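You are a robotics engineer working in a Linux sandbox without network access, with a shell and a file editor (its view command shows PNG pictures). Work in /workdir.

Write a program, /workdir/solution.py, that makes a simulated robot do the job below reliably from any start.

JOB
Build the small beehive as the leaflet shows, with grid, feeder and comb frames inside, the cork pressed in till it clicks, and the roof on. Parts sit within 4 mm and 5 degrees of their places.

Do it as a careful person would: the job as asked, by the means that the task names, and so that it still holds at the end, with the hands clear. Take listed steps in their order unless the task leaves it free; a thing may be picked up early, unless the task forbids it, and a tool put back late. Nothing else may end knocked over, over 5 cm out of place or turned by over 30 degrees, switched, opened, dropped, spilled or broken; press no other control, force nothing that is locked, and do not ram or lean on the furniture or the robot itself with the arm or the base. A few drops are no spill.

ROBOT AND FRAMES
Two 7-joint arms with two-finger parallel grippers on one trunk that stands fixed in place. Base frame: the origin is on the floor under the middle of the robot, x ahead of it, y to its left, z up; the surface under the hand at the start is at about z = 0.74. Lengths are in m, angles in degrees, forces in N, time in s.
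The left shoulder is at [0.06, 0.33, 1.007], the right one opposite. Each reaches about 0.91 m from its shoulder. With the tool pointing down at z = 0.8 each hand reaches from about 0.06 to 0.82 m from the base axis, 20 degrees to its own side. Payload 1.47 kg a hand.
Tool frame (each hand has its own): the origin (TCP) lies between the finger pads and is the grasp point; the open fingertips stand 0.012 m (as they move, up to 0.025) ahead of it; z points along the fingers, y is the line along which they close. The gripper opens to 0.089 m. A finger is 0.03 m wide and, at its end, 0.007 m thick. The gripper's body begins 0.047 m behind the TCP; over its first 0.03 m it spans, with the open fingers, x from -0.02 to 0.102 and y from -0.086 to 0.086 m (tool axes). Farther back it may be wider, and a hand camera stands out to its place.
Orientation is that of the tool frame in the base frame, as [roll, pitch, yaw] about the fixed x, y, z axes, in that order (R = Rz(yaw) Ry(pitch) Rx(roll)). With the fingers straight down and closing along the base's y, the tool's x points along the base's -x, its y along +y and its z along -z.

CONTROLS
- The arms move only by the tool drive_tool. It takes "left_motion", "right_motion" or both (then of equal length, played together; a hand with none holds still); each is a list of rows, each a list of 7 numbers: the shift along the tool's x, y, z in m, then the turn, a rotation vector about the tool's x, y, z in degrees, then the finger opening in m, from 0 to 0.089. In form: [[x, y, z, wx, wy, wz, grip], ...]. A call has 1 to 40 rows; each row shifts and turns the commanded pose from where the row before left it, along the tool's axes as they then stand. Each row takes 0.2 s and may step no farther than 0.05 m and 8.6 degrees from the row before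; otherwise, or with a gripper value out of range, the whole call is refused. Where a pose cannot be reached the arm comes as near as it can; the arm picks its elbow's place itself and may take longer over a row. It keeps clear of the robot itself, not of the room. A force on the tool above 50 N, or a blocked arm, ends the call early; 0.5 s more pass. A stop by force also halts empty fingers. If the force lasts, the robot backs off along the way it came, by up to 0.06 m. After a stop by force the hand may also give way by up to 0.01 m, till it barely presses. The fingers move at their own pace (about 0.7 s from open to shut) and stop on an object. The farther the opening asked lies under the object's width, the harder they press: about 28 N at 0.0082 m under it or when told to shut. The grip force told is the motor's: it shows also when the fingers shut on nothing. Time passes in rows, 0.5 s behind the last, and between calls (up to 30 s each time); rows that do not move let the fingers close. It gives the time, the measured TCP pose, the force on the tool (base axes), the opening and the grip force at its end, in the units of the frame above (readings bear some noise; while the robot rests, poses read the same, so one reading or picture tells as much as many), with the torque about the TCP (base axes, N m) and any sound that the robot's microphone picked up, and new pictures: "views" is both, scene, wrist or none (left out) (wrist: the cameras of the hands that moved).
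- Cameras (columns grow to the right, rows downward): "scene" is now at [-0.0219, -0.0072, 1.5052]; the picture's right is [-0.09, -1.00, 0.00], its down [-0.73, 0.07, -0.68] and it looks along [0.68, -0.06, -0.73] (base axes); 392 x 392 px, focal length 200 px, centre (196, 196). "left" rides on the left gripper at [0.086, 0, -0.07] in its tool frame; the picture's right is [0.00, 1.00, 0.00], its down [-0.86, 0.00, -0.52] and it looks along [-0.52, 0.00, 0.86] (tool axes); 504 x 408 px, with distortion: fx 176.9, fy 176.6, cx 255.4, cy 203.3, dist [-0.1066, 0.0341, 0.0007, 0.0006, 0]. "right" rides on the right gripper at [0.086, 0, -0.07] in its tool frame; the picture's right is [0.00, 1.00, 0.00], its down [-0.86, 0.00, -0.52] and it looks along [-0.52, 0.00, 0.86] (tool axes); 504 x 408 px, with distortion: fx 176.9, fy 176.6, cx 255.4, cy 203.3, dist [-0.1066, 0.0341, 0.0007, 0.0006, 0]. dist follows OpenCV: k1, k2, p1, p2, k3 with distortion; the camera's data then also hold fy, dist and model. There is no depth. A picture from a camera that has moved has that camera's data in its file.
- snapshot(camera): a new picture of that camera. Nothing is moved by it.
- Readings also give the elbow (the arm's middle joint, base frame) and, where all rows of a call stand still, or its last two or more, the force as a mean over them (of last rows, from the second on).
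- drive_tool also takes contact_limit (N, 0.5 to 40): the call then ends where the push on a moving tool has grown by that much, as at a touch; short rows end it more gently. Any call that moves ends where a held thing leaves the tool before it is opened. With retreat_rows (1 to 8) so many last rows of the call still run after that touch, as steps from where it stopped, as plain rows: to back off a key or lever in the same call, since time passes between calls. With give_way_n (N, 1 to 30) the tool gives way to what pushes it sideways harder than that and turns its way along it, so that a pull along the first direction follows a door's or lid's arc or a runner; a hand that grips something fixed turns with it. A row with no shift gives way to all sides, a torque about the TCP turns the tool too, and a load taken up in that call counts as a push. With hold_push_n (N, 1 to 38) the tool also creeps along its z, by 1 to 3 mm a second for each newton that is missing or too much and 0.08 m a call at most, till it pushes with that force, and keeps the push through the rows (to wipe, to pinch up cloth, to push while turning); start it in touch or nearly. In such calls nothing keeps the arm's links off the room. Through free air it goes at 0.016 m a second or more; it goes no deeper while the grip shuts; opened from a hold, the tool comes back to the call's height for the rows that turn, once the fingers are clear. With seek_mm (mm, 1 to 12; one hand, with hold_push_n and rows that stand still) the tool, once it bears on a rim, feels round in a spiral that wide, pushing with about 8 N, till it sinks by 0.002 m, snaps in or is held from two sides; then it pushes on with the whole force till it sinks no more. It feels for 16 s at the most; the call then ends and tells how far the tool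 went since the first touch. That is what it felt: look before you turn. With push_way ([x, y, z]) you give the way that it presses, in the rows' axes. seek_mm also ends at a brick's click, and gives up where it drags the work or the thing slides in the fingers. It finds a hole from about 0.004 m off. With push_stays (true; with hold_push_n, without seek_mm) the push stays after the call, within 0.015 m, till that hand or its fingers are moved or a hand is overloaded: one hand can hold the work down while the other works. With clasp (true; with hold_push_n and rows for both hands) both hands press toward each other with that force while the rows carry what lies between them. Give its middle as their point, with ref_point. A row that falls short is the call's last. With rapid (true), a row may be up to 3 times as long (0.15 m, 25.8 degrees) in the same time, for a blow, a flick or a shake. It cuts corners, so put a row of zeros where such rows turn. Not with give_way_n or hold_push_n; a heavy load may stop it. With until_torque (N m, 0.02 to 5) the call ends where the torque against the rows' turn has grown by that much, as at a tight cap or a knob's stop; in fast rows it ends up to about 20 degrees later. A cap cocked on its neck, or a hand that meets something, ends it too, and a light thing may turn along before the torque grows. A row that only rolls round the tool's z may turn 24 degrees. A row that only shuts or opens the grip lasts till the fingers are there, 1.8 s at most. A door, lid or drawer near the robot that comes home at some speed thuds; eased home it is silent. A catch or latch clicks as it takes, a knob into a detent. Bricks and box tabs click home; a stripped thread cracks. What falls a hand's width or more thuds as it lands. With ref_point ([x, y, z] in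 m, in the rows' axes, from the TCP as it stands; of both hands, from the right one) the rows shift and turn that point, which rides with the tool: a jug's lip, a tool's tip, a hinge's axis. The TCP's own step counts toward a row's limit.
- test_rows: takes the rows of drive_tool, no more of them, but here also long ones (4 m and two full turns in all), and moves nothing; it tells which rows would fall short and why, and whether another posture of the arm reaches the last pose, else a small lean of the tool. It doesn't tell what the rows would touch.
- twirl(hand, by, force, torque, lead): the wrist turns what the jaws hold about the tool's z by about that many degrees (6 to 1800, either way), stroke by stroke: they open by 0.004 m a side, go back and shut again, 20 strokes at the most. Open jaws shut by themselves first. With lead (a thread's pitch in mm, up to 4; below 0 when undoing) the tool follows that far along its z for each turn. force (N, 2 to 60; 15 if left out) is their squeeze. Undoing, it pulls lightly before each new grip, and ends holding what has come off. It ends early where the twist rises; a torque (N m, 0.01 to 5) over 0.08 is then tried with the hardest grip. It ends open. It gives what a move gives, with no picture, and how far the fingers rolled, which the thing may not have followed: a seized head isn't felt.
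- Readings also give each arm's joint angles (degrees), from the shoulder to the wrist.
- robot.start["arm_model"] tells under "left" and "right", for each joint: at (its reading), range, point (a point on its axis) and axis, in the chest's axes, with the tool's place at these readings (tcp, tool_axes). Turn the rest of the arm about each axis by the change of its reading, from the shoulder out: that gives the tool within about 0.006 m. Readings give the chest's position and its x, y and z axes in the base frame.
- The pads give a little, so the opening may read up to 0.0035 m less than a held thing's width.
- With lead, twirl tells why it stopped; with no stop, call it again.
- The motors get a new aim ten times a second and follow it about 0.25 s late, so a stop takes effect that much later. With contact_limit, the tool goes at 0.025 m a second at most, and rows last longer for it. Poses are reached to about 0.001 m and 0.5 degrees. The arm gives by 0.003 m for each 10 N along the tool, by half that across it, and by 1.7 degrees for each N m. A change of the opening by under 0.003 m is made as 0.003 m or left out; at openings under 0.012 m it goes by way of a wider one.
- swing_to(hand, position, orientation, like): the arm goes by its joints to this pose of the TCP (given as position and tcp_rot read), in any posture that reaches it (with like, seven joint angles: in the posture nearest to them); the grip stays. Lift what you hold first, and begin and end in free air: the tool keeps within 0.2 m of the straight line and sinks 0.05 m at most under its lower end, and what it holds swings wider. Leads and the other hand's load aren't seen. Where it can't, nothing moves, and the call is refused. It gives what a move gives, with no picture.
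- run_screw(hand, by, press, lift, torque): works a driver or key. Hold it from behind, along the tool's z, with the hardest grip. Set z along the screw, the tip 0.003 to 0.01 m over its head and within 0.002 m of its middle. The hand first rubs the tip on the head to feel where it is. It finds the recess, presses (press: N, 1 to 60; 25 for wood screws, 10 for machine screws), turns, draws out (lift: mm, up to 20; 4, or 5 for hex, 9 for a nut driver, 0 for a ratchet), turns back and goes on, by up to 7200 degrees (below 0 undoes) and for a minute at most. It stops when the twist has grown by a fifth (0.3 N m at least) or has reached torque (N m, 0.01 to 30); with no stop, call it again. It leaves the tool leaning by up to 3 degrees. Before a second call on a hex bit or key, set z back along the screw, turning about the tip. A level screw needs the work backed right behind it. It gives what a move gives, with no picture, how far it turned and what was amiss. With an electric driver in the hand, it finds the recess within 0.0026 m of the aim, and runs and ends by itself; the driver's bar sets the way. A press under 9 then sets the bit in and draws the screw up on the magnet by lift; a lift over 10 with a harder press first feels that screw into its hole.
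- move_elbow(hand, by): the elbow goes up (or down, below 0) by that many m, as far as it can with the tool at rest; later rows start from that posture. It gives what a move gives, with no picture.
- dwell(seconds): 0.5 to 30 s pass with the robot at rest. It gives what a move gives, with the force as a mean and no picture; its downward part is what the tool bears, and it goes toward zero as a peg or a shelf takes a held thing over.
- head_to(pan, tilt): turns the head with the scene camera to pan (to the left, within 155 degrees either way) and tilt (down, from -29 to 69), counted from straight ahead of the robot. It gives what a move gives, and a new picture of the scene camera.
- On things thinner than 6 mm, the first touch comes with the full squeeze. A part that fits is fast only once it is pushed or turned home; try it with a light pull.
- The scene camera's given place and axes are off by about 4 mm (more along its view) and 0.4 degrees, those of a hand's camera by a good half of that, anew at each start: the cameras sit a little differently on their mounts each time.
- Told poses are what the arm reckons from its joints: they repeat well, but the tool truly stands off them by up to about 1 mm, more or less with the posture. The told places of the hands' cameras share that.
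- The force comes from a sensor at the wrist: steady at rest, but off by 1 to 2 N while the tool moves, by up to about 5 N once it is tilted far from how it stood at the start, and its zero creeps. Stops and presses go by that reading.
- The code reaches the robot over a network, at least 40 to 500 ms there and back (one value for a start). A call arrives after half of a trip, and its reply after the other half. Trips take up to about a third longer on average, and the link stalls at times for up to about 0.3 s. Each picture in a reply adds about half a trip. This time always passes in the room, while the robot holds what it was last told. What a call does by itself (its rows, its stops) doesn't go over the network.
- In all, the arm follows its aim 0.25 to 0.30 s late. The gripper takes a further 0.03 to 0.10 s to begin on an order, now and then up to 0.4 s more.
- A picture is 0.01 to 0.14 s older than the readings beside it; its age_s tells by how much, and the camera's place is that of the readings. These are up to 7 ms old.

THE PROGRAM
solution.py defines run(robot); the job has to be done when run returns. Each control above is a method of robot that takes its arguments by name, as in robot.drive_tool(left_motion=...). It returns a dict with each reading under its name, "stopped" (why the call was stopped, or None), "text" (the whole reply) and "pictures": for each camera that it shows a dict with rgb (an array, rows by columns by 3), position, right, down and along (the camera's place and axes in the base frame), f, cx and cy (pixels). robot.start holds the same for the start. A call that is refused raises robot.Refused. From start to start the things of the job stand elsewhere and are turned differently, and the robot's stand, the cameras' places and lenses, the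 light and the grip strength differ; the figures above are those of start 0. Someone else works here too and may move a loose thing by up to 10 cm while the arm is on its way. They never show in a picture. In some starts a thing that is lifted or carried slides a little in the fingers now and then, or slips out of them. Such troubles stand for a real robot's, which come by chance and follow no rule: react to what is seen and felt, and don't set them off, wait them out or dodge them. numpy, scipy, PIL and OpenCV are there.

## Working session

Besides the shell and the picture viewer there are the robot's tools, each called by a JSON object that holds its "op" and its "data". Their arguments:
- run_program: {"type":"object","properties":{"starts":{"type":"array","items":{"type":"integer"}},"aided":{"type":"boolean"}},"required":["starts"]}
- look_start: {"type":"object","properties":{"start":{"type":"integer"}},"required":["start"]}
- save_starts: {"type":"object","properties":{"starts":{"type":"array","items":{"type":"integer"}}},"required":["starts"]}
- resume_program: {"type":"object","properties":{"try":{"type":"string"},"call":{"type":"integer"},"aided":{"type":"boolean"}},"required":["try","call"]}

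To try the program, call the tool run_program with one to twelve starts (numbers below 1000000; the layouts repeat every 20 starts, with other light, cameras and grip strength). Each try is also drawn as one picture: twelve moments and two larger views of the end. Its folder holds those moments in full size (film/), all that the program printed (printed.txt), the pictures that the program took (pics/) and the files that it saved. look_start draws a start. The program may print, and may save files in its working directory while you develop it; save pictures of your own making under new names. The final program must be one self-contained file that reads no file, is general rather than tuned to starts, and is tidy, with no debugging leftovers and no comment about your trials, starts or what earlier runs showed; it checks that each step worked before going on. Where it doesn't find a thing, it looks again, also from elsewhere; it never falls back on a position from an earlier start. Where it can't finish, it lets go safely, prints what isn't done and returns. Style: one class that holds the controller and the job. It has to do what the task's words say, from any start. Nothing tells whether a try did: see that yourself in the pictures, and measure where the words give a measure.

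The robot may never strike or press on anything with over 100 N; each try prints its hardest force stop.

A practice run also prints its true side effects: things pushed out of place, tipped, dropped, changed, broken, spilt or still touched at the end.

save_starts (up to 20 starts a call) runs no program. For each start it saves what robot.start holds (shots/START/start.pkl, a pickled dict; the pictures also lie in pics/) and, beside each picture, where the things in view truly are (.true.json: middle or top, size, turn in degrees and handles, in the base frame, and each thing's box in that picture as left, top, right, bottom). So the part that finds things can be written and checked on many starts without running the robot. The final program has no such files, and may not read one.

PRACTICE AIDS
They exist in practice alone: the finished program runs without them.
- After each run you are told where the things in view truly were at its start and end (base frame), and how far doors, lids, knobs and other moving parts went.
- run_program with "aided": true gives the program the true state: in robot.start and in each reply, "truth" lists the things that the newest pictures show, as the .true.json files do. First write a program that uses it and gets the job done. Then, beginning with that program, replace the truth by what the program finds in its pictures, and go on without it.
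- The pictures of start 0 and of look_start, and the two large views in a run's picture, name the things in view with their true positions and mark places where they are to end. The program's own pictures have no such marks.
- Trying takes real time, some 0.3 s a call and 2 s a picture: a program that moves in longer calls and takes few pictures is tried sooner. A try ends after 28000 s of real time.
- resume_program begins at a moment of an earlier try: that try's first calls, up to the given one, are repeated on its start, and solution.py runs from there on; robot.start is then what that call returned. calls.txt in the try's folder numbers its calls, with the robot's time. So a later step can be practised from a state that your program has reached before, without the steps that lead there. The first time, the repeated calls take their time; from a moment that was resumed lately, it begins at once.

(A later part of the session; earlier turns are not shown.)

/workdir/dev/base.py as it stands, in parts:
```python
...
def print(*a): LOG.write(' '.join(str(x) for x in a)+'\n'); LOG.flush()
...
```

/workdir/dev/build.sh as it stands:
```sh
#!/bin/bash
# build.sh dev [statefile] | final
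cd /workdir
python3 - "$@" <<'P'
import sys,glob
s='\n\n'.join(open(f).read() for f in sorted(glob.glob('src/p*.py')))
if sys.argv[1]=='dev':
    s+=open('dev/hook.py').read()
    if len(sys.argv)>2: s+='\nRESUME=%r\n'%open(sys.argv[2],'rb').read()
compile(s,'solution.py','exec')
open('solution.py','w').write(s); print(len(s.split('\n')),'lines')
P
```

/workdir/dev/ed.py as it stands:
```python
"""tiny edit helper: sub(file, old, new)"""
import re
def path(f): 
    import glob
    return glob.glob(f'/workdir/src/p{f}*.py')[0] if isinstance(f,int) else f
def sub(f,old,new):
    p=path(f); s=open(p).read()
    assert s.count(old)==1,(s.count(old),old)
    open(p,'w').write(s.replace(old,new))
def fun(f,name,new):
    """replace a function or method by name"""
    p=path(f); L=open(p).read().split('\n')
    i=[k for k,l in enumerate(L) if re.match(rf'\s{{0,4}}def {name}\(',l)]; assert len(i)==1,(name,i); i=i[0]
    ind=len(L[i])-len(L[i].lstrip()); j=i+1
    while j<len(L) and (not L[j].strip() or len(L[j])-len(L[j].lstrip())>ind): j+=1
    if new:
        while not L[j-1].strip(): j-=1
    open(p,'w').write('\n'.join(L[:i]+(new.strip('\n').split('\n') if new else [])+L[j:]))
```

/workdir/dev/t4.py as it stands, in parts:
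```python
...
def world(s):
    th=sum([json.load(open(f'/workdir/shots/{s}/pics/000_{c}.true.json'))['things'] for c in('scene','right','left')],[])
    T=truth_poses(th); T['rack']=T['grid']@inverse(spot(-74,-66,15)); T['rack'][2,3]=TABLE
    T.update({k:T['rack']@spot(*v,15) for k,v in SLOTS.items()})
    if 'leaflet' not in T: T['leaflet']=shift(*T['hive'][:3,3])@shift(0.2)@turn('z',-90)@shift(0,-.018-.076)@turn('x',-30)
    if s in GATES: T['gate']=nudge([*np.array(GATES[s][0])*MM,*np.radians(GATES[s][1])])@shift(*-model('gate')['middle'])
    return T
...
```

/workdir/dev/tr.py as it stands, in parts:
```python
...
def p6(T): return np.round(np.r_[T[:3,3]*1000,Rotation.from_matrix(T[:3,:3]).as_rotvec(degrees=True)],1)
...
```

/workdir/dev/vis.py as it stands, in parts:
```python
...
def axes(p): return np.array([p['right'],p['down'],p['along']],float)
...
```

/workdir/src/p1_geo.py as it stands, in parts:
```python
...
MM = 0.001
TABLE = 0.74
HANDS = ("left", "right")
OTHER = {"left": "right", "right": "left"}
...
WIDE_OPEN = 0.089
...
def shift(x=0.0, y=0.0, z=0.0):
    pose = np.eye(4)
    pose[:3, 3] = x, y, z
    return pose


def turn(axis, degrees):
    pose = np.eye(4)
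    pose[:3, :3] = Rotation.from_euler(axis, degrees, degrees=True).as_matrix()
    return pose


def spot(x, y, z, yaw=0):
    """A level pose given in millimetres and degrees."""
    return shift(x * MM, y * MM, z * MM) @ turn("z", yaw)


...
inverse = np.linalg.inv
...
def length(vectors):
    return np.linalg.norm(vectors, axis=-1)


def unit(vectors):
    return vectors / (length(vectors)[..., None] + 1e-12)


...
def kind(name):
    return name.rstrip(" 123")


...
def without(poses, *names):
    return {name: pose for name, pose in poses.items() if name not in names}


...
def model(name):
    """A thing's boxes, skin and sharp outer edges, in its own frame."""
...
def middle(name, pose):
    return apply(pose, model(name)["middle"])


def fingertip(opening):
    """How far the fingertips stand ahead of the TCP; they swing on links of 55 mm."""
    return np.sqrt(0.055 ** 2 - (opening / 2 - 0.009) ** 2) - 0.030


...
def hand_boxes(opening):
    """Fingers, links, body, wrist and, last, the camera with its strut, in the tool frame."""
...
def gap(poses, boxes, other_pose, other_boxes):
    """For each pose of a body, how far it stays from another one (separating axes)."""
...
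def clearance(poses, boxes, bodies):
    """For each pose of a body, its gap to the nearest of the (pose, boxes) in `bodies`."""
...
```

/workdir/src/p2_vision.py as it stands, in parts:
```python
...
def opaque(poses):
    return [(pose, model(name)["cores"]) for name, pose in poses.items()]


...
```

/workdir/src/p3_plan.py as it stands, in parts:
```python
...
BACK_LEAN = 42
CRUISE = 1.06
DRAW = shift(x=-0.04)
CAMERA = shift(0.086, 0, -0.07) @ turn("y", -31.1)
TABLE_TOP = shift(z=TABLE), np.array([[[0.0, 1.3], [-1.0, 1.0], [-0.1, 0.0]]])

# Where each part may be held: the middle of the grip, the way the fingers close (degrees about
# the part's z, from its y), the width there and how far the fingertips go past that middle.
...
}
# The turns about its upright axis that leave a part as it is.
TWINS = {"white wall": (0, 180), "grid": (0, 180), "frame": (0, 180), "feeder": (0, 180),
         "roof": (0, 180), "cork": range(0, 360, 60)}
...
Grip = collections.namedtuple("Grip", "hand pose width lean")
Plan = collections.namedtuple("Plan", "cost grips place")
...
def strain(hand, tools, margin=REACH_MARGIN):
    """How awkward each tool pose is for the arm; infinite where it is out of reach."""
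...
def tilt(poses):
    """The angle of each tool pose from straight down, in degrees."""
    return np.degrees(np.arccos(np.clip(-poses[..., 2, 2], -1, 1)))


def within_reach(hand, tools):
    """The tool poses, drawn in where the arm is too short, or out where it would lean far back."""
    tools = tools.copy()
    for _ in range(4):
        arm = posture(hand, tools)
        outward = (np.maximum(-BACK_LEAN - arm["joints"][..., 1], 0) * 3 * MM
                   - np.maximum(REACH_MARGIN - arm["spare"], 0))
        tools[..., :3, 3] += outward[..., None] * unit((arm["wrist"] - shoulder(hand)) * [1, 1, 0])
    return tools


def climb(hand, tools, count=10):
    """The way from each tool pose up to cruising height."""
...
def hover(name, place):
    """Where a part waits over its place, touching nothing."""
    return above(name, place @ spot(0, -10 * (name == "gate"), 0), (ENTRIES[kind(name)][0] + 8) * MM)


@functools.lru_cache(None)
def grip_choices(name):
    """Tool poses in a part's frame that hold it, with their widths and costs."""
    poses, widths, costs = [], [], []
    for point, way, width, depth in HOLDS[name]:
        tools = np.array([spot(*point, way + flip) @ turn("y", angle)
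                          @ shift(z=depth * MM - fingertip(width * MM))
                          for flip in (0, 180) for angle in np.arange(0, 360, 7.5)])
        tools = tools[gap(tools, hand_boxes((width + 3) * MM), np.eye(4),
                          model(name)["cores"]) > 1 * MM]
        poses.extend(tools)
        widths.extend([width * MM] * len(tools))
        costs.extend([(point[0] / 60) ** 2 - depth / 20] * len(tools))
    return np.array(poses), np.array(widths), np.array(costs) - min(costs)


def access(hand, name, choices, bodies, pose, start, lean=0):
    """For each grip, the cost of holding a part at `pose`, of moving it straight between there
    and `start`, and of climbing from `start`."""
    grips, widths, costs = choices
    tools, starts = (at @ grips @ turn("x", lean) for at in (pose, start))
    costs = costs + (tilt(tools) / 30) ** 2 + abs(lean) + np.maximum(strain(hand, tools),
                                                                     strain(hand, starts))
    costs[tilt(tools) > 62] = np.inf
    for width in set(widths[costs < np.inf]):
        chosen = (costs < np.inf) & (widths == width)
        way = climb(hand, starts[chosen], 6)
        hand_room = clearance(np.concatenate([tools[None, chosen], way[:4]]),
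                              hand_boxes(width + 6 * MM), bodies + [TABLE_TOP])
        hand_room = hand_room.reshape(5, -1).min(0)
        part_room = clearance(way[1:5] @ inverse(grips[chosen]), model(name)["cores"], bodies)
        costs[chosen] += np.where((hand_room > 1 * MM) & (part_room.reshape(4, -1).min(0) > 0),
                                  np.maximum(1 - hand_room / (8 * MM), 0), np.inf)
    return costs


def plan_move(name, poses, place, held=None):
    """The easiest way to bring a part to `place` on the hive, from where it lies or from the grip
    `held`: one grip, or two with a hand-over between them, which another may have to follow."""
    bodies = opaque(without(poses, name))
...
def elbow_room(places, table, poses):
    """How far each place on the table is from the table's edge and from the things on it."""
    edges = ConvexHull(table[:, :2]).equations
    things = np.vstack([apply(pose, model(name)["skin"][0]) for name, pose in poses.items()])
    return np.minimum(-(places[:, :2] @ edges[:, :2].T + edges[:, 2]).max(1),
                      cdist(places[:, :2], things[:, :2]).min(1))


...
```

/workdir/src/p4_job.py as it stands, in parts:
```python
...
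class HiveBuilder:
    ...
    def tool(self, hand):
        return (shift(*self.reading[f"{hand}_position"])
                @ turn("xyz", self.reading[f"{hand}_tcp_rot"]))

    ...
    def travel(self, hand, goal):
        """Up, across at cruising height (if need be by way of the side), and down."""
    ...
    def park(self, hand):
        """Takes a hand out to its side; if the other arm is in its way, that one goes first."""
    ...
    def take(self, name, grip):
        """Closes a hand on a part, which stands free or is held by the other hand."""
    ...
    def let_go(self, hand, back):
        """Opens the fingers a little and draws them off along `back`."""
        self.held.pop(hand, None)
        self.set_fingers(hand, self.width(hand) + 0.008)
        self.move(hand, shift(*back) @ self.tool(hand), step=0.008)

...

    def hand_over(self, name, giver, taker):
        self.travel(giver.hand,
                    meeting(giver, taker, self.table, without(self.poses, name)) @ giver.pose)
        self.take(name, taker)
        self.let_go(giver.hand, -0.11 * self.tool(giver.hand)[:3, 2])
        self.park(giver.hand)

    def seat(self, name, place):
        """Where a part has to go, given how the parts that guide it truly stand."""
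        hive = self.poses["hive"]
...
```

```bash
cd /workdir && cat dev/ylib.py dev/y2.py; tail -60 runs/018_start23/log.txt | cut -c1-190; grep -h -B3 'left the fingers' runs/01*/log.txt | cut -c1-220
```

```text
def truth_of(b,name,near):
    b.call('snapshot',camera='scene')
    P=[t for t in b.reading['truth'] if _TN.get(t['name'])==kind(name)]
    for h in HANDS:
        b.call('snapshot',camera=h); P+=[t for t in b.reading['truth'] if _TN.get(t['name'])==kind(name)]
    t=min(P,key=lambda t:length(np.array(t['centre'])-near)); return t
def lay_flat(b,name,x,y):
    p=plan_move(name,b.poses,PLACES[name]); g=p.grips[0]; h=g.hand
    b.pick_up(name,g)
    for yaw in (0,180):
        P=shift(x,y,TABLE+0.005)@turn('z',yaw)@turn('x',-25 if yaw==0 else 25)
        if strain(h,P@g.pose)<2: break
    b.travel(h,P@g.pose); b.held.clear(); b.set_fingers(h,0.03); b.move(h,b.tool(h)@shift(z=-0.06)); b.rise(h)
    return h
def find_flat(b,name,h,near):
    c,yaw=np.array(near),90
    for k in range(3):
        T=best_down(h,c,0.785 if k else 0.88,yaw)
        if distance(T,b.tool(h))<0.15 and angle_between(T,b.tool(h))<50: b.drive(h,[T],0.02)
        else: b.travel(h,T)
        t=truth_of(b,name,c)
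        b.poses[name]=shift(*t['centre'])@turn('z',t['yaw'])@turn('x',90)@shift(*-model(name)['middle'])
        b.measure({name:0},b.look(h),**{name:([name],shift(*t['centre']),spread((2,2,0),(0,0,2)))})
        P=b.poses[name]; c=middle(name,P); yaw=np.degrees(np.arctan2(P[1,0],P[0,0]))
    print(name,t['centre'],t['yaw'],t.get('tilt'),t.get('size')); return c,yaw
def best_down(h,c,z,yaw):
    T=[pointing_down(c[0],c[1],z,yaw+k) for k in (0,180)]
    return min(T,key=lambda t:strain(h,t))
def rep(b,h,tag): r=b.reading; print(tag,r[h+'_position'],'F',r[h+'_force'],'M',r[h+'_moment'],'w',r[h+'_grip_width'],r[h+'_grasp_force'],(r['stopped'] or '')[:60])
def truth_of(b,name,near):
    b.call('snapshot',camera='scene')
    P=[t for t in b.reading['truth'] if _TN.get(t['name'])==kind(name)]
    for h in HANDS:
        b.call('snapshot',camera=h); P+=[t for t in b.reading['truth'] if _TN.get(t['name'])==kind(name)]
    t=min(P,key=lambda t:length(np.array(t['centre'])-near)); return t
def lay_flat(b,name,x,y):
    p=plan_move(name,b.poses,PLACES[name]); g=p.grips[0]; h=g.hand
    b.pick_up(name,g)
    for yaw in (0,180):
        P=shift(x,y,TABLE+0.005)@turn('z',yaw)@turn('x',-25 if yaw==0 else 25)
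        if strain(h,P@g.pose)<2: break
    b.travel(h,P@g.pose); b.held.clear(); b.set_fingers(h,0.03); b.move(h,b.tool(h)@shift(z=-0.06)); b.rise(h)
    return h
def find_flat(b,name,h,near):
    c,yaw=np.array(near),90
    for k in range(3):
        T=best_down(h,c,0.785 if k else 0.88,yaw)
        if distance(T,b.tool(h))<0.15 and angle_between(T,b.tool(h))<50: b.drive(h,[T],0.02)
        else: b.travel(h,T)
        t=truth_of(b,name,c)
        b.poses[name]=shift(*t['centre'])@turn('z',t['yaw'])@turn('x',90)@shift(*-model(name)['middle'])
        b.measure({name:0},b.look(h),**{name:([name],shift(*t['centre']),spread((2,2,0),(0,0,2)))})
        P=b.poses[name]; c=middle(name,P); yaw=np.degrees(np.arctan2(P[1,0],P[0,0]))
    print(name,t['centre'],t['yaw'],t.get('tilt'),t.get('size')); return c,yaw
def best_down(h,c,z,yaw):
    T=[pointing_down(c[0],c[1],z,yaw+k) for k in (0,180)]
    return min(T,key=lambda t:strain(h,t))
def rep(b,h,tag): r=b.reading; print(tag,r[h+'_position'],'F',r[h+'_force'],'M',r[h+'_moment'],'w',r[h+'_grip_width'],r[h+'_grasp_force'],(r['stopped'] or '')[:60])
def experiment(b):
    b.survey()
    for name,x in (('white wall 2',0.55),('grid',0.38)):
        h=lay_flat(b,name,x,0.36); c,yaw=find_flat(b,name,h,(x,0.41,.745))
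        z=TABLE+fingertip(WIDE_OPEN)+0.0015
        T=best_down(h,c,z,yaw)
        pass
        b.drive(h,[T],0.002,contact_limit=8); rep(b,h,'straight')
        b.drive(h,[b.tool(h)]*8,hold_push_n=35,seek_mm=2); rep(b,h,'seek')
        b.drive(h,[shift(z=0.03)@T]); rep(b,h,'up'); c,yaw=find_flat(b,name,h,c); T=best_down(h,c,z,yaw)
        if c[2]>0.76: continue
        piv=shift(0,0.0445,fingertip(WIDE_OPEN))
        def roll(a,dy): return T@shift(y=dy*MM)@piv@turn('x',a)@inverse(piv)
        b.drive(h,[shift(z=0.02)@roll(8,5)]); b.drive(h,[roll(8,5)],0.003,contact_limit=8); rep(b,h,'beside')
        b.drive(h,[roll(8,-3)],0.002); rep(b,h,'against')
        b.drive(h,[roll(4,-4),roll(0,-5),roll(-3,-6)],0.001); rep(b,h,'rolled')
        b.drive(h,[roll(-3,-12)],0.001); rep(b,h,'shoved')
        b.drive(h,[roll(-3,-3)],0.001); rep(b,h,'back')
        b.drive(h,[shift(z=0.03)@T]); c,yaw=find_flat(b,name,h,c)
        if c[2]>0.76: continue
        hx=model(name)['size'][0]/2; hz=model(name)['size'][2]/2
        q=apply(shift(*c)@turn('z',yaw),np.array([hx-0.016*.707,hz-0.016*.707,0]))
        T=best_down(h,q,TABLE+fingertip(0.05)+0.001,yaw+45)
        b.travel(h,shift(z=0.03)@T); b.set_fingers(h,0.072); b.drive(h,[T],0.003,contact_limit=8); rep(b,h,'corner')
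        b.set_fingers(h,0.05); rep(b,h,'pinched'); b.drive(h,[shift(z=0.05)@T],0.005); rep(b,h,'lifted'); t=truth_of(b,name,c); print(t['centre'],t['tilt'])
        b.drive(h,[shift(z=0.005)@T],0.005,contact_limit=5); b.set_fingers(h,0.089); b.rise(h)
[84 180s]  m8 l | white wall 2 0.81 (-3.3 0.0 -1.1 0.0 0.5 0.0) 
[85 182s]    . drive l 1  [0.5473, 0.4067, 0.7854] F [-0.1, 0.0, 0.1] M [0.0, -0.01, 0.0] w 0.0884
[89 182s]  m9 l | white wall 2 0.81 (-3.4 0.0 -0.9 0.0 0.5 0.0) 
[90 184s]    . drive l 2  [0.5475, 0.4009, 0.7791] F [-0.3, 0.4, 0.2] M [-0.05, -0.03, -0.01] w 0.0884
[91 185s]    . drive l 7 {'contact_limit': 8} [0.5465, 0.399, 0.7604] F [-0.2, 0.1, 0.2] M [-0.02, -0.03, -0.01] w 0.0884
[92 187s]    . drive l 5  [0.547, 0.4078, 0.7598] F [-0.2, 0.3, 0.1] M [-0.05, -0.02, -0.01] w 0.0884
[93 190s]    . drive l 11  [0.5493, 0.4136, 0.7584] F [-3.5, -0.4, 12.5] M [0.51, 0.01, 0.19] w 0.09
[94 192s]    . drive l 10  [0.5496, 0.4139, 0.7545] F [-5.2, -8.5, 20.3] M [0.83, 0.03, 0.25] w 0.09
[95 194s]    . drive l 6  [0.5497, 0.4139, 0.7544] F [-1.7, -5.0, 23.4] M [1.04, 0.16, 0.1] w 0.09
[96 195s]    . drive l 1  [0.5409, 0.4099, 0.7693] F [0.2, 0.0, -0.2] M [-0.01, 0.02, 0.0] w 0.09
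[97 198s]    . drive l 10  [0.5394, 0.4106, 1.06] F [0.0, -0.2, -0.7] M [0.03, 0.0, -0.01] w 0.09
[98 200s]    . swing l 0  [0.5473, 0.4061, 1.0597] F [-0.1, 0.1, -0.2] M [-0.02, -0.01, 0.0] w 0.09
[99 203s]    . drive l 10  [0.5471, 0.4075, 0.8807] F [-0.1, 0.3, 0.0] M [-0.04, -0.01, 0.0] w 0.09
[103 203s]  m10 l | white wall 2 0.76 (-1.6 0.0 0.8 0.0 0.5 0.0) 
[104 206s]    . drive l 10  [0.5466, 0.4071, 1.0598] F [-0.1, 0.2, -0.4] M [-0.02, -0.01, -0.01] w 0.09
[105 209s]    . swing l 0  [0.5461, 0.4067, 1.0597] F [-0.2, -0.1, -0.3] M [0.01, -0.02, -0.01] w 0.09
[106 211s]    . swing l 0  [0.5462, 0.4061, 1.06] F [-0.2, 0.0, -0.3] M [0.0, -0.02, -0.01] w 0.09
[107 214s]    . drive l 10  [0.5459, 0.4061, 0.7849] F [-0.2, 0.1, -0.1] M [-0.01, -0.02, 0.01] w 0.09
[111 214s]  m11 l | white wall 2 0.99 (0.3 0.0 -1.7 0.0 -0.1 -0.0) 
[112 217s]    . drive l 10  [0.5455, 0.4056, 1.0597] F [-0.1, -0.1, -0.7] M [0.01, -0.02, -0.01] w 0.09
[113 220s]    . swing l 0  [0.5449, 0.4072, 1.0598] F [-0.1, -0.1, 0.1] M [0.01, 0.0, -0.01] w 0.09
[114 222s]    . swing l 0  [0.5447, 0.4095, 1.06] F [-0.1, 0.1, -0.4] M [-0.01, 0.0, 0.01] w 0.09
[115 225s]    . drive l 10  [0.5442, 0.409, 0.7853] F [0.1, 0.3, -0.1] M [-0.04, 0.01, 0.0] w 0.09
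[119 225s]  m12 l | white wall 2 1.00 (-1.8 0.0 1.0 0.0 0.6 0.0) 
[119 225s]  plan grid 0.0 right w6 lean0 (-0.0 0.0 78.7 0.0 180.0 0.0)
[120 228s]    . drive l 10  [0.5437, 0.4094, 1.0594] F [0.0, 0.2, -0.5] M [-0.03, 0.0, -0.02] w 0.09
[121 230s]    . swing l 0  [0.299, 0.5196, 1.0607] F [-0.2, 0.1, 0.0] M [0.0, -0.03, -0.01] w 0.09
[122 233s]    . swing r 0  [0.3616, -0.1746, 1.06] F [-0.1, 0.0, -0.1] M [0.0, -0.01, -0.02] w 0.0888
[123 235s]    . swing r 0  [0.4235, 0.1703, 1.0599] F [0.1, 0.0, 0.2] M [-0.01, 0.01, 0.0] w 0.0888
[124 238s]    . drive r 10  [0.4234, 0.1697, 0.9536] F [-0.2, 0.3, 0.1] M [-0.05, -0.02, -0.01] w 0.0888
[125 238s]  m13 r | grid 1.00 (-0.2 0.3 0.0 0.0 0.0 0.0) 
[126 239s]    . drive r 1  [0.4234, 0.1698, 0.9541] F [-0.2, 0.1, 0.0] M [-0.02, -0.02, -0.01] w 0.016
[127 242s]    . drive r 8  [0.4238, 0.1707, 0.8835] F [0.1, 0.0, 0.3] M [-0.01, 0.02, 0.0] w 0.0156
[128 242s]  m14 r | grid 1.00 (0.5 0.1 0.0 0.0 0.0 0.0) 
[129 244s]    . drive r 3 {'contact_limit': 6} [0.424, 0.1701, 0.8343] F [0.0, 0.1, 0.5] M [-0.01, 0.0, 0.0] w 0.0156
[130 245s]    . drive r 1  [0.4239, 0.17, 0.834] F [-0.1, 0.0, 0.3] M [0.03, 0.0, 0.0] w 0.006
[130 245s]  took grid w 0.006 force 27.4
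[131 246s]    . drive r 1 {'contact_limit': 15} [0.4238, 0.1696, 0.8487] F [0.0, 0.3, -0.4] M [-0.05, 0.0, -0.01] w 0.006
[132 249s]    . drive r 10  [0.4237, 0.1703, 1.0582] F [0.0, 0.0, -1.4] M [-0.01, 0.0, 0.0] w 0.006
[133 252s]    . swing r 0  [0.2903, 0.1577, 1.0599] F [-1.4, 0.3, -0.5] M [-0.02, -0.18, 0.07] w 0.006
[134 255s]    . drive r 13  [0.3163, 0.2317, 0.8279] F [-4.5, 1.0, 2.9] M [0.07, 0.16, -0.07] w 0.006
[134 255s]   ! right hand out of reach, approached as far as the arm can: row 10 (row 10: the arm is stretched; short by 0.039 m and 0.0 degrees) []
[134 255s] SETBACK the right hand was held up
[134 255s] Traceback (most recent call last):
  File "solution.py", line 1596, in run
    try: b.run()
         ~~~~~^^
  File "solution.py", line 1631, in experiment
    h=lay_flat(b,name,x,0.36); c,yaw=find_flat(b,name,h,(x,0.41,.745))
  File "solution.py", line 1611, in lay_flat
    b.travel(h,P@g.pose); b.held.clear(); b.set_fingers(h,0.03); b.move(h,b.tool(h)@shift(z=-0.06)); b.rise(h)
    ~~~~~~~~^^^^^^^^^^^^
  File "solution.py", line 1119, in travel
    self.move(hand, *way[1:], step=0.045)
    ~~~~~~~~~^^^^^^^^^^^^^^^^^^^^^^^^^^^^
  File "solution.py", line 1087, in move
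    raise Blocked(f"the {hand} hand was held up")
<run_path>.Blocked: the right hand was held up

[134 255s] END [] cpu 42
[188 726s]    . drive l 10  [0.6076, 0.4431, 1.06] F [0.1, -0.4, 0.5] M [0.09, 0.04, -0.01] w 0.0439
[189 728s]    . swing l 0  [0.5725, 0.2002, 1.0621] F [0.0, -2.3, 1.4] M [0.22, -0.06, -0.09] w 0.0
[189 728s]   ! heard: thud / stopped (left hand): the held thing left the tool; the commanded pose is now the measured one ['heard']
[189 728s] SETBACK the gate has left the fingers
--
[104 840s]    . swing r 0  [0.3002, -0.52, 1.0595] F [-0.2, 0.6, 0.0] M [-0.09, -0.02, 0.0] w 0.0179
[105 843s]    . swing r 0  [0.4561, -0.3351, 1.071] F [0.1, 3.8, -0.3] M [-0.36, -0.02, 0.02] w 0.0
[105 843s]   ! heard: thud / stopped (right hand): the held thing left the tool; the commanded pose is now the measured one ['heard']
[105 843s] SETBACK the gate has left the fingers
--
[281 637s]  plan frame 3 0.4 right w16 lean0 (-0.0 0.0 79.0 0.0 180.0 0.0)
[282 639s]    . swing r 0  [0.6182, -0.0822, 1.0633] F [0.2, 0.1, 2.1] M [0.01, 0.02, 0.02] w 0.0
[282 639s]   ! heard: thud / stopped (right hand): the held thing left the tool; the commanded pose is now the measured one ['heard']
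[282 639s] SETBACK the frame 3 has left the fingers
--
[198 457s]    . drive l 1 {'contact_limit': 15} [0.6328, 0.3031, 0.8506] F [0.6, -0.1, -0.9] M [-0.01, 0.09, -0.02] w 0.0081
[199 460s]    . drive l 10  [0.6333, 0.3045, 1.047] F [0.4, 0.1, -0.2] M [-0.03, 0.06, -0.01] w 0.0
[199 460s]   ! heard: thud / stopped in row 10 (left hand): the held thing left the tool; the commanded pose is now the measured one ['heard']
[199 460s] SETBACK the white wall 2 has left the fingers
--
[310 634s]    . drive l 1 {'contact_limit': 15} [0.6691, 0.2213, 0.7978] F [1.1, 0.2, 0.0] M [-0.04, 0.15, 0.0] w 0.0439
[311 637s]    . drive l 10  [0.6683, 0.2227, 1.0603] F [1.3, 0.3, 0.2] M [-0.06, 0.18, -0.01] w 0.0099
[311 637s]   ! heard: thud, thud / stopped in row 10 (left hand): the held thing left the tool; the commanded pose is now the measured one ['heard']
[311 637s] SETBACK the gate has left the fingers
```

```bash
cd /workdir && cp -r src dev/src_bak4 && cd dev && cat > /tmp/e1.py <<'EOF'
from ed import *
import re
p=path(3); s=open(p).read()
a=s.index('# Where each part may be held'); b=s.index('# The turns about its upright axis')
s=s[:a]+'''# The ways the fingers close on a part, as turns of its y axis about its z and x axes.
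FACES, ENDS, EDGES = (0, 0), (90, 0), (0, 90)


def holds(xs, ys, zs, way, width, depths):
    """The middle of each grip, its way and width, and how far the fingertips go past the middle."""
    return [(point, way, width, depth) for *point, depth in itertools.product(xs, ys, zs, depths)]


def plate_holds(xs, height, thickness):
    return (holds(xs, [0], (12, 45, 78), FACES, thickness, (12, 0))
            + holds(xs[1:-1], [0], [height / 2], EDGES, height, thickness / 2 - np.array([1.5, 3, 6])))


# Where each part is held to build it in, and where else it may be picked up when it has fallen.
HOLDS = {
    "yellow wall": holds((-70, -45, -20, 0, 65), [0], [72], FACES, 8, [18]),
    "blue wall": holds((-70, -45, -20, 0, 65), [0], [72], FACES, 8, [18]),
    "white wall": holds((-36, -18, 0, 18, 36), [0], [72], FACES, 8, [18]),
    "grid": holds((-36, -18, 0, 18, 36), [0], [72], FACES, 6, [18]),
    "frame": holds((-44, -22, 0, 22, 44), [0], [78], FACES, 16, [24]),
    "feeder": holds([0], [0], [70], FACES, 8, (18, 6)),
    "gate": [((0, y, 57), ENDS, 18, depth) for y, depth in ((-15, 8), (-19, 7), (-22, 5))]
    + holds([0], [0], (24, 33, 42, 49, 55), ENDS, 44, (3, 5, 8))
    + holds((-12, 12), [0], (14, 28), FACES, 3, [9]),
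    "cover": [((0, 0, 16), way, 22, depth) for way in (FACES, ENDS) for depth in (7.5, 4)],
    "cork": [((0, 0, 17), (way, 0), 28, depth) for way in range(0, 180, 15)
             for depth in (6.5, 2, -2.5)],
    "roof": holds([0], [0], [60], FACES, 20, (9.5, 5)),
    "hive": holds((-102, 102), (-62, 62), [124], FACES, 26, [10]),
    "rack": holds([-110], [92], [52], FACES, 12, [12]),
}
RESCUE_HOLDS = {
    "yellow wall": plate_holds((-83, -45, -10, 10, 65, 83), 90, 8)
    + holds([36], [7], (30, 45), ENDS, 15, (1.8, 0)) + holds([-40], [-8], [27], ENDS, 55.4, (2.8, 0)),
    "blue wall": plate_holds((-83, -45, -10, 10, 65, 83), 90, 8)
    + holds([36], [-7], (30, 45), ENDS, 15, (1.8, 0)),
    "white wall": plate_holds((-43, -20, 0, 20, 43), 90, 8),
    "grid": plate_holds((-45, -20, 0, 20, 45), 89, 6),
    "frame": holds((-50, 0, 50), [0], (8, 40), FACES, 9, (12, 2))
    + holds((-58, -30, 0, 30, 58), [0], [78], FACES, 16, [6])
    + holds((-40, -20, 0, 20, 40), [0], [41], EDGES, 82, (3, 1.5, -1.5, -6))
    + holds((-73, -30, 0, 30, 73), [0], [77.5], EDGES, 9, (6, 3, -4.2)),
    "feeder": holds([0], (-28, 0, 28), (15, 40), ENDS, 51.5, (12, 0))
    + holds([0], (-24, 24), [30], EDGES, 60, (10, -8)),
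    "cover": holds((-94, -45, 0, 45, 94), (-54, 0, 54), [3], EDGES, 6, (12, 0)),
    "cork": [((0, 0, 3), (way, 0), 20, 2.8) for way in range(0, 180, 30)],
    "roof": holds((-35, 35), [0], [60], FACES, 20, (9.5, 5, 0)),
}
'''+s[b:]
open(p,'w').write(s)

fun(3,'grip_choices','''
def grip_choices(name, fallen=False):
    """Tool poses in a part's frame at which both pads and nothing else meet it, with their widths
    and costs."""
    poses, widths, costs = [], [], []
    part = np.eye(4), model(name)["boxes" if name == "cork" else "cores"]
    for point, way, width, depth in HOLDS[name] + RESCUE_HOLDS.get(name, []) * fallen:
        tools = np.array([spot(*point) @ turn("zx", way) @ turn("z", flip) @ turn("y", angle)
                          for flip in (0, 180) for angle in np.arange(0, 360, 7.5)]
                         ) @ shift(z=depth * MM - fingertip(width * MM))
        tools = tools[gap(tools, hand_boxes((width + 3) * MM), np.eye(4),
                          model(name)["cores"]) > 1 * MM]
        for side in (0, 1):
            pad = hand_boxes(width * MM)[side:4:2]
            tools = tools[gap(tools @ shift(y=(14 * side - 7) * MM), pad, *part) < -2.5 * MM]
        poses.extend(tools)
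        widths.extend([width * MM] * len(tools))
        costs.extend([(point[0] / 60) ** 2 - depth / 20 + 5 * (width * MM > STRADDLE)] * len(tools))
    return np.array(poses), np.array(widths), np.array(costs) - min(costs)
''')
sub(3,'CRUISE = 1.06\n','CRUISE = 1.06\nSTRADDLE = 0.086\n')
EOF
PYTHONPATH=. python3 /tmp/e1.py && cd .. && dev/build.sh final && cat > /tmp/t.py <<'EOF'
import sys,time,importlib.util
def load(files):
    ns={}; exec('\n\n'.join(open(f).read() for f in files),ns); return ns
import glob
new=load(sorted(glob.glob('src/p*.py'))); old=load(sorted(glob.glob('dev/src_bak4/p*.py')))
import numpy as np, collections
for n in new['HOLDS']:
    t=time.time(); a=new['grip_choices'](n); b=new['grip_choices'](n,True)
    print(n,len(old['grip_choices'](n)[0]),len(a[0]),len(b[0]),dict(collections.Counter((b[1]*1000).round(1).tolist())),round(time.time()-t,1))
EOF
export OMP_NUM_THREADS=1 OPENBLAS_NUM_THREADS=1; python3 /tmp/t.py; cat dev/t4.py | head -40; cat dev/tr.py | head -60
```

```text
1577 lines
yellow wall 139 139 2028 {8.0: 1270, 90.0: 738, 15.0: 12, 55.4: 8} 0.5
blue wall 139 139 2404 {8.0: 1608, 90.0: 784, 15.0: 12} 0.4
white wall 214 214 2706 {8.0: 1938, 90.0: 768} 0.3
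grid 210 210 2606 {6.0: 1874, 89.0: 732} 0.2
frame 218 218 2750 {16.0: 478, 9.0: 728, 82.0: 1544} 0.4
feeder 84 84 658 {8.0: 84, 51.5: 358, 60.0: 216} 0.2
gate 1834 1814 1814 {18.0: 114, 44.0: 1420, 3.0: 280} 0.3
cover 24 24 1052 {22.0: 24, 6.0: 1028} 0.2
cork 1152 3456 3656 {28.0: 3456, 20.0: 200} 0.5
roof 16 16 98 {20.0: 98} 0.1
hive 216 216 216 {26.0: 216} 0.1
rack 45 45 45 {12.0: 45} 0.1
from tr import *
GATES={4:([799.7,185.1,755.2],[-85.2,-89.3,-115.4]),9:([691.8,347.4,754.2],[-79.3,-84.6,-109.1]),11:([729.6,61.5,752.7],[103.5,-12.2,-92.5]),19:([640.4,221.4,744.5],[66.5,-3,-9.7])}
def world(s):
    th=sum([json.load(open(f'/workdir/shots/{s}/pics/000_{c}.true.json'))['things'] for c in('scene','right','left')],[])
    T=truth_poses(th); T['rack']=T['grid']@inverse(spot(-74,-66,15)); T['rack'][2,3]=TABLE
    T.update({k:T['rack']@spot(*v,15) for k,v in SLOTS.items()})
    if 'leaflet' not in T: T['leaflet']=shift(*T['hive'][:3,3])@shift(0.2)@turn('z',-90)@shift(0,-.018-.076)@turn('x',-30)
    if s in GATES: T['gate']=nudge([*np.array(GATES[s][0])*MM,*np.radians(GATES[s][1])])@shift(*-model('gate')['middle'])
    return T
if __name__=='__main__':
  for s in map(int,sys.argv[1:]):
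    T=world(s); t0=time.time(); line=f'{s}: '; left=list(PLACES)
    for slot,place in PLACES.items():
        c=[n for n in left if kind(n)==kind(slot) and n in T]
        if not c: continue
        pl={n:plan_move(n,T,place) for n in c}; n=min(pl,key=lambda n:pl[n].cost); p=pl[n]; left.remove(n)
        line+=f'{n[:2]}{n[-1]} {p.cost:.1f} '+'>'.join(f'{g.hand[0]}{tilt(at@g.pose):.0f}'+(f'w{g.width*1000:.0f}' if n=='gate' else '')+('L' if g.lean else '') for g,at in zip(p.grips,(T[n],T['hive']@p.place)))+'|'
        T[n]=T['hive']@p.place
    print(line,round(time.time()-t0),flush=True)
"""dev helpers: load the sources, truth poses"""
import sys,glob,json,pickle,time
sys.path.insert(0,'/workdir/dev')
import vis
for f in sorted(glob.glob('/workdir/src/p*.py')): exec(compile(open(f).read(),f,'exec'))
NAMES={'hive floor':'hive','yellow hive wall':'yellow wall','blue hive wall':'blue wall','white hive wall':'white wall','red queen grid':'grid','comb frame':'frame','green entrance gate':'gate','bee feeder':'feeder','inner cover':'cover','hive roof':'roof','cork':'cork','panel board':'rack','leaflet':'leaflet'}
def truth_poses(things):
    out={};seen=set();cnt={}
    for t in things:
        k=(t['name'],tuple(t['centre']))
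        if k in seen or t['name'] not in NAMES: continue
        seen.add(k); n=NAMES[t['name']]
        if n in('white wall','frame'): cnt[n]=cnt.get(n,0)+1; n+=f' {cnt[n]}'
        R=turn('z',t['yaw'])
        if n=='leaflet': R=R@shift(0,-0.018,0)@turn('x',-30)
        if n=='gate':
            if t['tilt'] in(90,83): continue
            R=R@turn('x',t['tilt'])
        out[n]=shift(*t['centre'])@R@shift(*-model(n)['middle'])
    return out
def shot(s):
    d=pickle.load(open(f'/workdir/shots/{s}/start.pkl','rb'))
    th=sum([json.load(open(f'/workdir/shots/{s}/pics/000_{c}.true.json'))['things'] for c in('scene','right','left')],[])
    tools={}
    for h in HANDS:
        T=shift(*d[h+'_position']); T[:3,:3]=Rotation.from_euler('xyz',d[h+'_tcp_rot'],degrees=True).as_matrix(); tools[h]=T
    V=[make_view(c,p,[(tools[h],hand_boxes(0.089)[:-2] if h==c else hand_boxes(0.089)) for h in HANDS]) for c,p in d['pictures'].items()]
    return V,truth_poses(th)
def overlay(v,poses,f=2,names=None,crop=None):
    im=vis.up(np.clip(v['image'],0,255).astype(np.uint8),f); pts=[]
    for n in names or poses:
        e=model(n)['edges'][visible_edges(v,n,poses)]; u=project(v,apply(poses[n],e[:,0])); pts+=list(u)
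        for a in u:
            x,y=np.round((a+0.5)*f-0.5).astype(int); im[y:y+1+(f>2),x:x+1+(f>2)]=(255,0,255)
    if crop:
        c=((np.min(pts,0)+np.max(pts,0))/2*f).astype(int) if pts else np.array([250*f,200*f]); w,h=crop; x=np.clip(c[0]-w//2,0,im.shape[1]-w); y=np.clip(c[1]-h//2,0,im.shape[0]-h); im=im[y:y+h,x:x+w]
    return im if v['camera']=='scene' else im[::-1,::-1]
def p6(T): return np.round(np.r_[T[:3,3]*1000,Rotation.from_matrix(T[:3,:3]).as_rotvec(degrees=True)],1)
np.set_printoptions(suppress=True,linewidth=170)
def pic_view(p):
    c=p['cam']; W=p.get('widths',{h:0.089 for h in HANDS})
    return make_view(c,p,[(p['tools'][h],hand_boxes(W[h])[:-2] if h==c else hand_boxes(W[h])) for h in HANDS])
def survey(run,n=9):
    P=vis.load(run)[:n]
    return [pic_view(p) for p in P],truth_poses(sum([p['truth'] or [] for p in P],[]))
@functools.lru_cache(None)
def old_gains(s): return {v['camera']:white_balance(v) for v in shot(s)[0]}
def mload(run,i,fit=False):
    d=pickle.load(open(glob.glob(f'/workdir/runs/{run}/m{int(i):03d}.pkl')[0],'rb'))
    if fit and 'posed' in d:
        d['after']['poses']=d['fitted']
        for v,p in zip(d['views'],d['posed']): v['pose']=p
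    G={} if 'gains' in d['before'] else old_gains(int(run.split('start')[1]))
    for v in d['views']: v['image']=np.float32(v['image']*G.get(v['camera'],1)); v['likeness']=likeness(v['image'])
    return d
class _R: start={}; Refused=Exception
def builder(d,which='before'):
    import copy
    b=HiveBuilder(_R); vars(b).update(copy.deepcopy(d[which])); b.reading=d['reading']; return b
```

```bash
cd /workdir/dev && grep -c RESCUE_HOLDS ../src/p3_plan.py && cat > /tmp/e2.py <<'EOF'
from ed import *
fun(3,'access','''
def access(hand, name, choices, bodies, pose, start, lean=0):
    """For each grip, the cost of holding a part at `pose`, of moving it straight between there
    and `start`, and of climbing from `start`."""
    grips, widths, costs = choices
    tools, starts = (at @ grips @ turn("x", lean) for at in (pose, start))
    costs = costs + (tilt(tools) / 30) ** 2 + abs(lean) + np.maximum(strain(hand, tools),
                                                                     strain(hand, starts))
    lies_flat = abs(pose[2, 1]) > 0.97
    costs[tilt(tools) > np.where(widths > STRADDLE, 18 * lies_flat - 1,
                                 95 if has_fallen(pose) else 62)] = np.inf
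    for width in set(widths[costs < np.inf]):
        chosen = (costs < np.inf) & (widths == width)
        way = climb(hand, starts[chosen], 6)
        hand_room = clearance(np.concatenate([tools[None, chosen], way[:4]]),
                              hand_boxes(min(width + 6 * MM, WIDE_OPEN)), bodies)
        hand_room = np.minimum(hand_room.reshape(5, -1).min(0),
                               gap(tools[chosen], hand_boxes(width), *TABLE_TOP) + 0.3 * MM)
        part_room = clearance(way[1:5] @ inverse(grips[chosen]), model(name)["cores"], bodies)
        costs[chosen] += np.where((hand_room > 1 * MM) & (part_room.reshape(4, -1).min(0) > 0),
                                  np.maximum(1 - hand_room / (8 * MM), 0), np.inf)
    return costs
''')
sub(3,'''def within_reach(hand, tools):''','''def has_fallen(pose):
    """Whether a part does not stand upright on the table or in the rack."""
    return bool(pose[2, 2] < 0.99 or pose[2, 3] > TABLE + 0.02)


def within_reach(hand, tools):''')
fun(3,'plan_move','''
def plan_move(name, poses, place, held=None, shunned=()):
    """The easiest way to bring a part to `place` on the hive, from where it lies or from the grip
    `held`: one grip, or two with a hand-over between them, which another may have to follow.
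    Tool poses near the `shunned` ones are avoided."""
    bodies = opaque(without(poses, name))
    firm = grip_choices(kind(name))
    if held:
        firm = [np.concatenate([column, [own]])
                for column, own in zip(firm, (held.pose, held.width, 0 if is_firm(name, held) else np.inf))]
    choices = firm if held else grip_choices(kind(name), has_fallen(poses[name]))
    (grips, widths, _), count = choices, len(firm[0])
    fresh = np.where(np.arange(count) < count - bool(held), 0, np.inf)
    leans, picks, puts = (0, 3, -3), {}, {}
    places = [place @ turn("z", twin) for twin in TWINS.get(kind(name), [0])]
    for hand in HANDS:
        if held:
            picks[hand] = np.where((fresh > 0) & (hand == held.hand), 0, np.inf)[None]
        else:
            picks[hand] = np.array([access(hand, name, choices, bodies, poses[name],
                                           shift(z=0.015) @ poses[name], lean) for lean in leans])
            picks[hand] += sum(3 * resemblance(poses[name] @ grips, tool) for tool in shunned)
        puts[hand] = np.array([access(hand, name, firm, bodies, poses["hive"] @ twin,
                                      poses["hive"] @ hover(name, twin)) for twin in places])

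    def grip(hand, index, picked):
        return Grip(hand, grips[index], widths[index], picked * leans[picks[hand][:, index].argmin()])

    best = Plan(np.inf, [], place)
    for hand in HANDS:
        costs = picks[hand].min(0)[:count] + puts[hand].min(0)
        if costs.min() < best.cost:
            best = Plan(costs.min(), [grip(hand, costs.argmin(), True)],
                        places[puts[hand][:, costs.argmin()].argmin()])
    for and_back, hand in itertools.product((False, True), HANDS):
        firsts = np.flatnonzero(picks[hand].min(0) < best.cost)
        onward = 12 + firm[2] + puts[hand].min() if and_back else 5 + puts[OTHER[hand]].min(0)
        costs = picks[hand].min(0)[firsts, None] + onward + fresh
        costs[np.abs(grips[firsts, :3, 2] @ firm[0][:, :3, 2].T) > np.cos(np.radians(30))] = np.inf
        for row, second in zip(*np.unravel_index(np.argsort(costs, None)[:4000], costs.shape)):
            if costs[row, second] >= best.cost:
                break
            pair = [grip(hand, firsts[row], True), grip(OTHER[hand], second, False)]
            giver, taker = ((own.pose, hand_boxes(min(own.width + 0.012, WIDE_OPEN))) for own in pair)
            if gap(*giver, *taker)[0] > 3 * MM:
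                cost = costs[row, second] + meetings(*pair, MEETING_PLACES[:1])[1].min()
                if cost < best.cost:
                    best = Plan(cost, pair, place)
    return best
''')
sub(3,'''def access(hand, name,''','''def resemblance(tools, tool):
    """From 0 to 1, how much each of the tool poses is like the given one or its mirror image."""
    aligned = np.abs(tools[:, :3, 1] @ tool[:3, 1]) * (tools[:, :3, 2] @ tool[:3, 2])
    return np.exp(-(length(tools[:, :3, 3] - tool[:3, 3]) / 0.02) ** 2 - (1 - aligned) / 0.05)


def is_firm(name, grip):
    return resemblance(grip_choices(kind(name))[0], grip.pose).max() > 0.4


def access(hand, name,''')
fun(3,'meeting','''
def meetings(giver, taker, places):
    """Poses of a part for a hand-over, each hand pointing in and down, and their costs: a row
    for each place."""
    axes = {grip.hand: grip.pose[:3, 2] for grip in (giver, taker)}
    left, up = unit(axes["right"] - axes["left"]), -unit(axes["right"] + axes["left"])
    pose = np.eye(4)
    pose[:3, :3] = [np.cross(left, up), left, up]
    sways = np.array(list(itertools.product((0, 15, -15), (0, 20, -20, -40), (0, 20, -20))))
    poses = np.tile(np.eye(4), (len(places), len(sways), 1, 1))
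    poses[..., :3, :3] = Rotation.from_euler("xyz", sways, degrees=True).as_matrix()
    poses[..., :3, 3] = places[:, None]
    poses = poses @ pose @ shift(*-giver.pose[:3, 3])
    return poses, length(sways) / 50 + sum(strain(grip.hand, poses @ grip.pose @ shift(z=-back)) / 2
                                           for grip in (giver, taker) for back in (0, 0.11))
''')
sub(3,'''CAMERA = shift''','''MEETING_PLACES = np.array([(0.48 + x, y, CRUISE - 0.01) for x in (0, -0.03, 0.03, -0.06, 0.06)
                           for y in (0, -0.04, 0.04, -0.08, 0.08, -0.13, 0.13)])
CAMERA = shift''')
fun(4,'hand_over','''
    def hand_over(self, name, giver, taker):
        poses, costs = meetings(giver, taker, MEETING_PLACES)
        costs -= 30 * elbow_room(MEETING_PLACES, self.table, without(self.poses, name))[:, None]
        self.travel(giver.hand, poses.reshape(-1, 4, 4)[costs.argmin()] @ giver.pose)
        self.take(name, taker)
        self.let_go(giver.hand, -0.11 * self.tool(giver.hand)[:3, 2])
        self.park(giver.hand)
''')
EOF
PYTHONPATH=. python3 /tmp/e2.py && export OMP_NUM_THREADS=1 OPENBLAS_NUM_THREADS=1 && (python3 t4.py 0 1 2 3 4 > /tmp/a & python3 t4.py 5 6 9 11 19 > /tmp/b; wait; cat /tmp/a /tmp/b)
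```

```text
2
0: yel 1.0 r15|bll 0.0 l0|wh1 0.0 l0|wh2 0.9 l15|grd 0.1 l0|fer 0.3 r8|fr1 0.4 r0|fr2 0.5 r0|fr3 1.0 l8|gae 6.0 l5w44>r0w18|cor 0.2 r0|cok 0.4 l0|rof 0.0 r0| 18
1: yel 0.0 l0|bll 1.4 l15|wh1 0.0 r0|wh2 0.0 l0|grd 0.1 l8|fer 0.3 r8|fr1 0.4 r0|fr2 0.5 l0|fr3 0.5 l0|cor 0.2 r0|cok 0.6 l8|rof 0.0 r0| 17
2: yel 1.9 l23|bll inf |wh1 2.8 r23|wh2 1.2 l15|grd 7.5 l30>r8|fer 1.4 r0|fr2 0.9 r8|fr1 1.2 r15|fr3 1.5 l15|gae 6.3 l2w44>r15w18|cor 1.4 r8|cok 0.6 r8|rof 2.1 r15| 11
3: yel 0.0 r0|bll 0.1 r8|wh1 0.0 r0|wh2 0.0 l0|grd 0.0 r0|fer 0.3 r8|fr1 0.4 r0|fr2 0.5 r0|fr3 0.5 l0|cor 0.3 r0|cok inf |rof inf | 15
4: yel 0.5 l8|bll inf |wh1 0.7 r15|wh2 0.0 l0|grd 0.5 l8|fer 0.3 r8|fr2 0.4 r0|fr1 0.5 l0|fr3 0.5 l0|gae 7.6 l40w3>r8w18|cor 0.1 r0|cok inf |rof 0.0 r0| 14
5: yel 0.0 r0|bll 0.1 r0|wh1 0.0 r0|wh2 0.0 l0|grd 0.0 r0|fer 0.3 r8|fr1 0.4 r0|fr2 0.5 r0|fr3 0.5 r0|cor 0.2 r0|cok 0.6 r8|rof inf | 14
6: yel 0.0 l0|bll 0.3 l8|wh1 0.0 r0|wh2 0.0 l0|grd 0.0 l0|fer 0.3 r8|fr1 0.4 l0|fr2 0.5 l0|fr3 0.5 l0|gae 5.4 l2w44>r8w18|cor 0.2 r0|cok 0.6 l0|rof 0.0 r0| 18
9: yel 0.0 l0|bll 0.1 l0|wh1 0.1 l8|wh2 0.0 l0|grd 0.0 l0|fer 0.3 l8|fr1 0.4 l0|fr2 0.5 r0|fr3 0.5 l0|gae 6.7 l33w3>r8w18|cor 0.3 r0|cok inf |rof 3.6 r8L| 17
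11: yel 7.1 l30>r15|bll 0.2 l8|wh1 0.1 r8|wh2 4.3 l30|grd 0.4 l8|fer 0.3 r8|fr1 0.4 r0|fr2 0.5 r0|fr3 0.6 r8|gae inf |cor 0.1 r0|cok 0.7 l8|rof 0.2 r0| 16
19: yel 0.0 l0|bll 0.0 l0|wh1 0.0 l0|wh2 0.0 l0|grd 0.0 l0|fer 0.3 l8|fr1 0.4 l0|fr2 0.5 l0|fr3 0.5 l0|gae 6.2 l9w44>r8w18|cor 0.3 r0|cok 0.4 r0|rof 0.0 r0| 19
```

```bash
cd /workdir/dev && export OMP_NUM_THREADS=1 OPENBLAS_NUM_THREADS=1 && mkdir -p /tmp/old && sed 's#/workdir/src/#/workdir/dev/src_bak4/#' tr.py > /tmp/old/tr.py && cp t4.py /tmp/old/ && cd /tmp/old && (python3 t4.py 3 4 11 > /tmp/a & python3 t4.py 5 9 > /tmp/b; wait; cat /tmp/a /tmp/b); cd /workdir/dev; python3 - <<'EOF'
from t4 import *
for s in (3,4,5,9):
    T=world(s); print(s,{k:p6(T[k])[[0,1,5]].tolist() for k in ('hive','cork','roof','leaflet')})
EOF
```

```text
3: yel 0.0 r0|bll 0.1 r8|wh1 0.0 r0|wh2 0.0 l0|grd 0.0 r0|fer 0.3 r8|fr1 0.4 r0|fr2 0.5 r0|fr3 0.5 l0|cor 0.3 r0|cok inf |rof inf | 10
4: yel 0.5 l8|bll inf |wh1 0.7 r15|wh2 0.0 l0|grd 0.5 l8|fer 0.3 r8|fr2 0.4 r0|fr1 0.5 l0|fr3 0.5 l0|gae 7.6 l40w3>r8w18|cor 0.1 r0|cok inf |rof 0.0 r0| 9
11: yel 7.1 l30>r15|bll 0.2 l8|wh1 0.1 r8|wh2 4.3 l30|grd 0.4 l8|fer 0.3 r8|fr1 0.4 r0|fr2 0.5 r0|fr3 0.6 r8|gae inf |cor 0.1 r0|cok 0.7 l8|rof 0.2 r0| 9
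5: yel 0.0 r0|bll 0.1 r0|wh1 0.0 r0|wh2 0.0 l0|grd 0.0 r0|fer 0.3 r8|fr1 0.4 r0|fr2 0.5 r0|fr3 0.5 r0|cor 0.2 r0|cok 0.6 r8|rof inf | 8
9: yel 0.0 l0|bll 0.1 l0|wh1 0.1 l8|wh2 0.0 l0|grd 0.0 l0|fer 0.3 l8|fr1 0.4 l0|fr2 0.5 r0|fr3 0.5 l0|gae 6.7 l33w3>r8w18|cor 0.3 r0|cok inf |rof 3.6 r8L| 10
3 {'hive': [515.0, -195.7, -89.0], 'cork': [638.0, -262.0, 176.0], 'roof': [560.0, -490.0, -112.0], 'leaflet': [621.0, -195.7, -87.8]}
4 {'hive': [587.0, -73.0, -4.0], 'cork': [740.0, -170.0, 167.0], 'roof': [698.0, -439.0, 175.0], 'leaflet': [693.0, -73.0, -87.8]}
5 {'hive': [538.4, -202.9, -74.0], 'cork': [333.0, -306.0, -129.0], 'roof': [584.0, -528.0, 84.0], 'leaflet': [644.4, -202.9, -87.8]}
9 {'hive': [523.9, -46.1, -98.0], 'cork': [668.0, -23.0, 84.0], 'roof': [594.0, -383.0, 92.0], 'leaflet': [629.9, -46.1, -87.8]}
```

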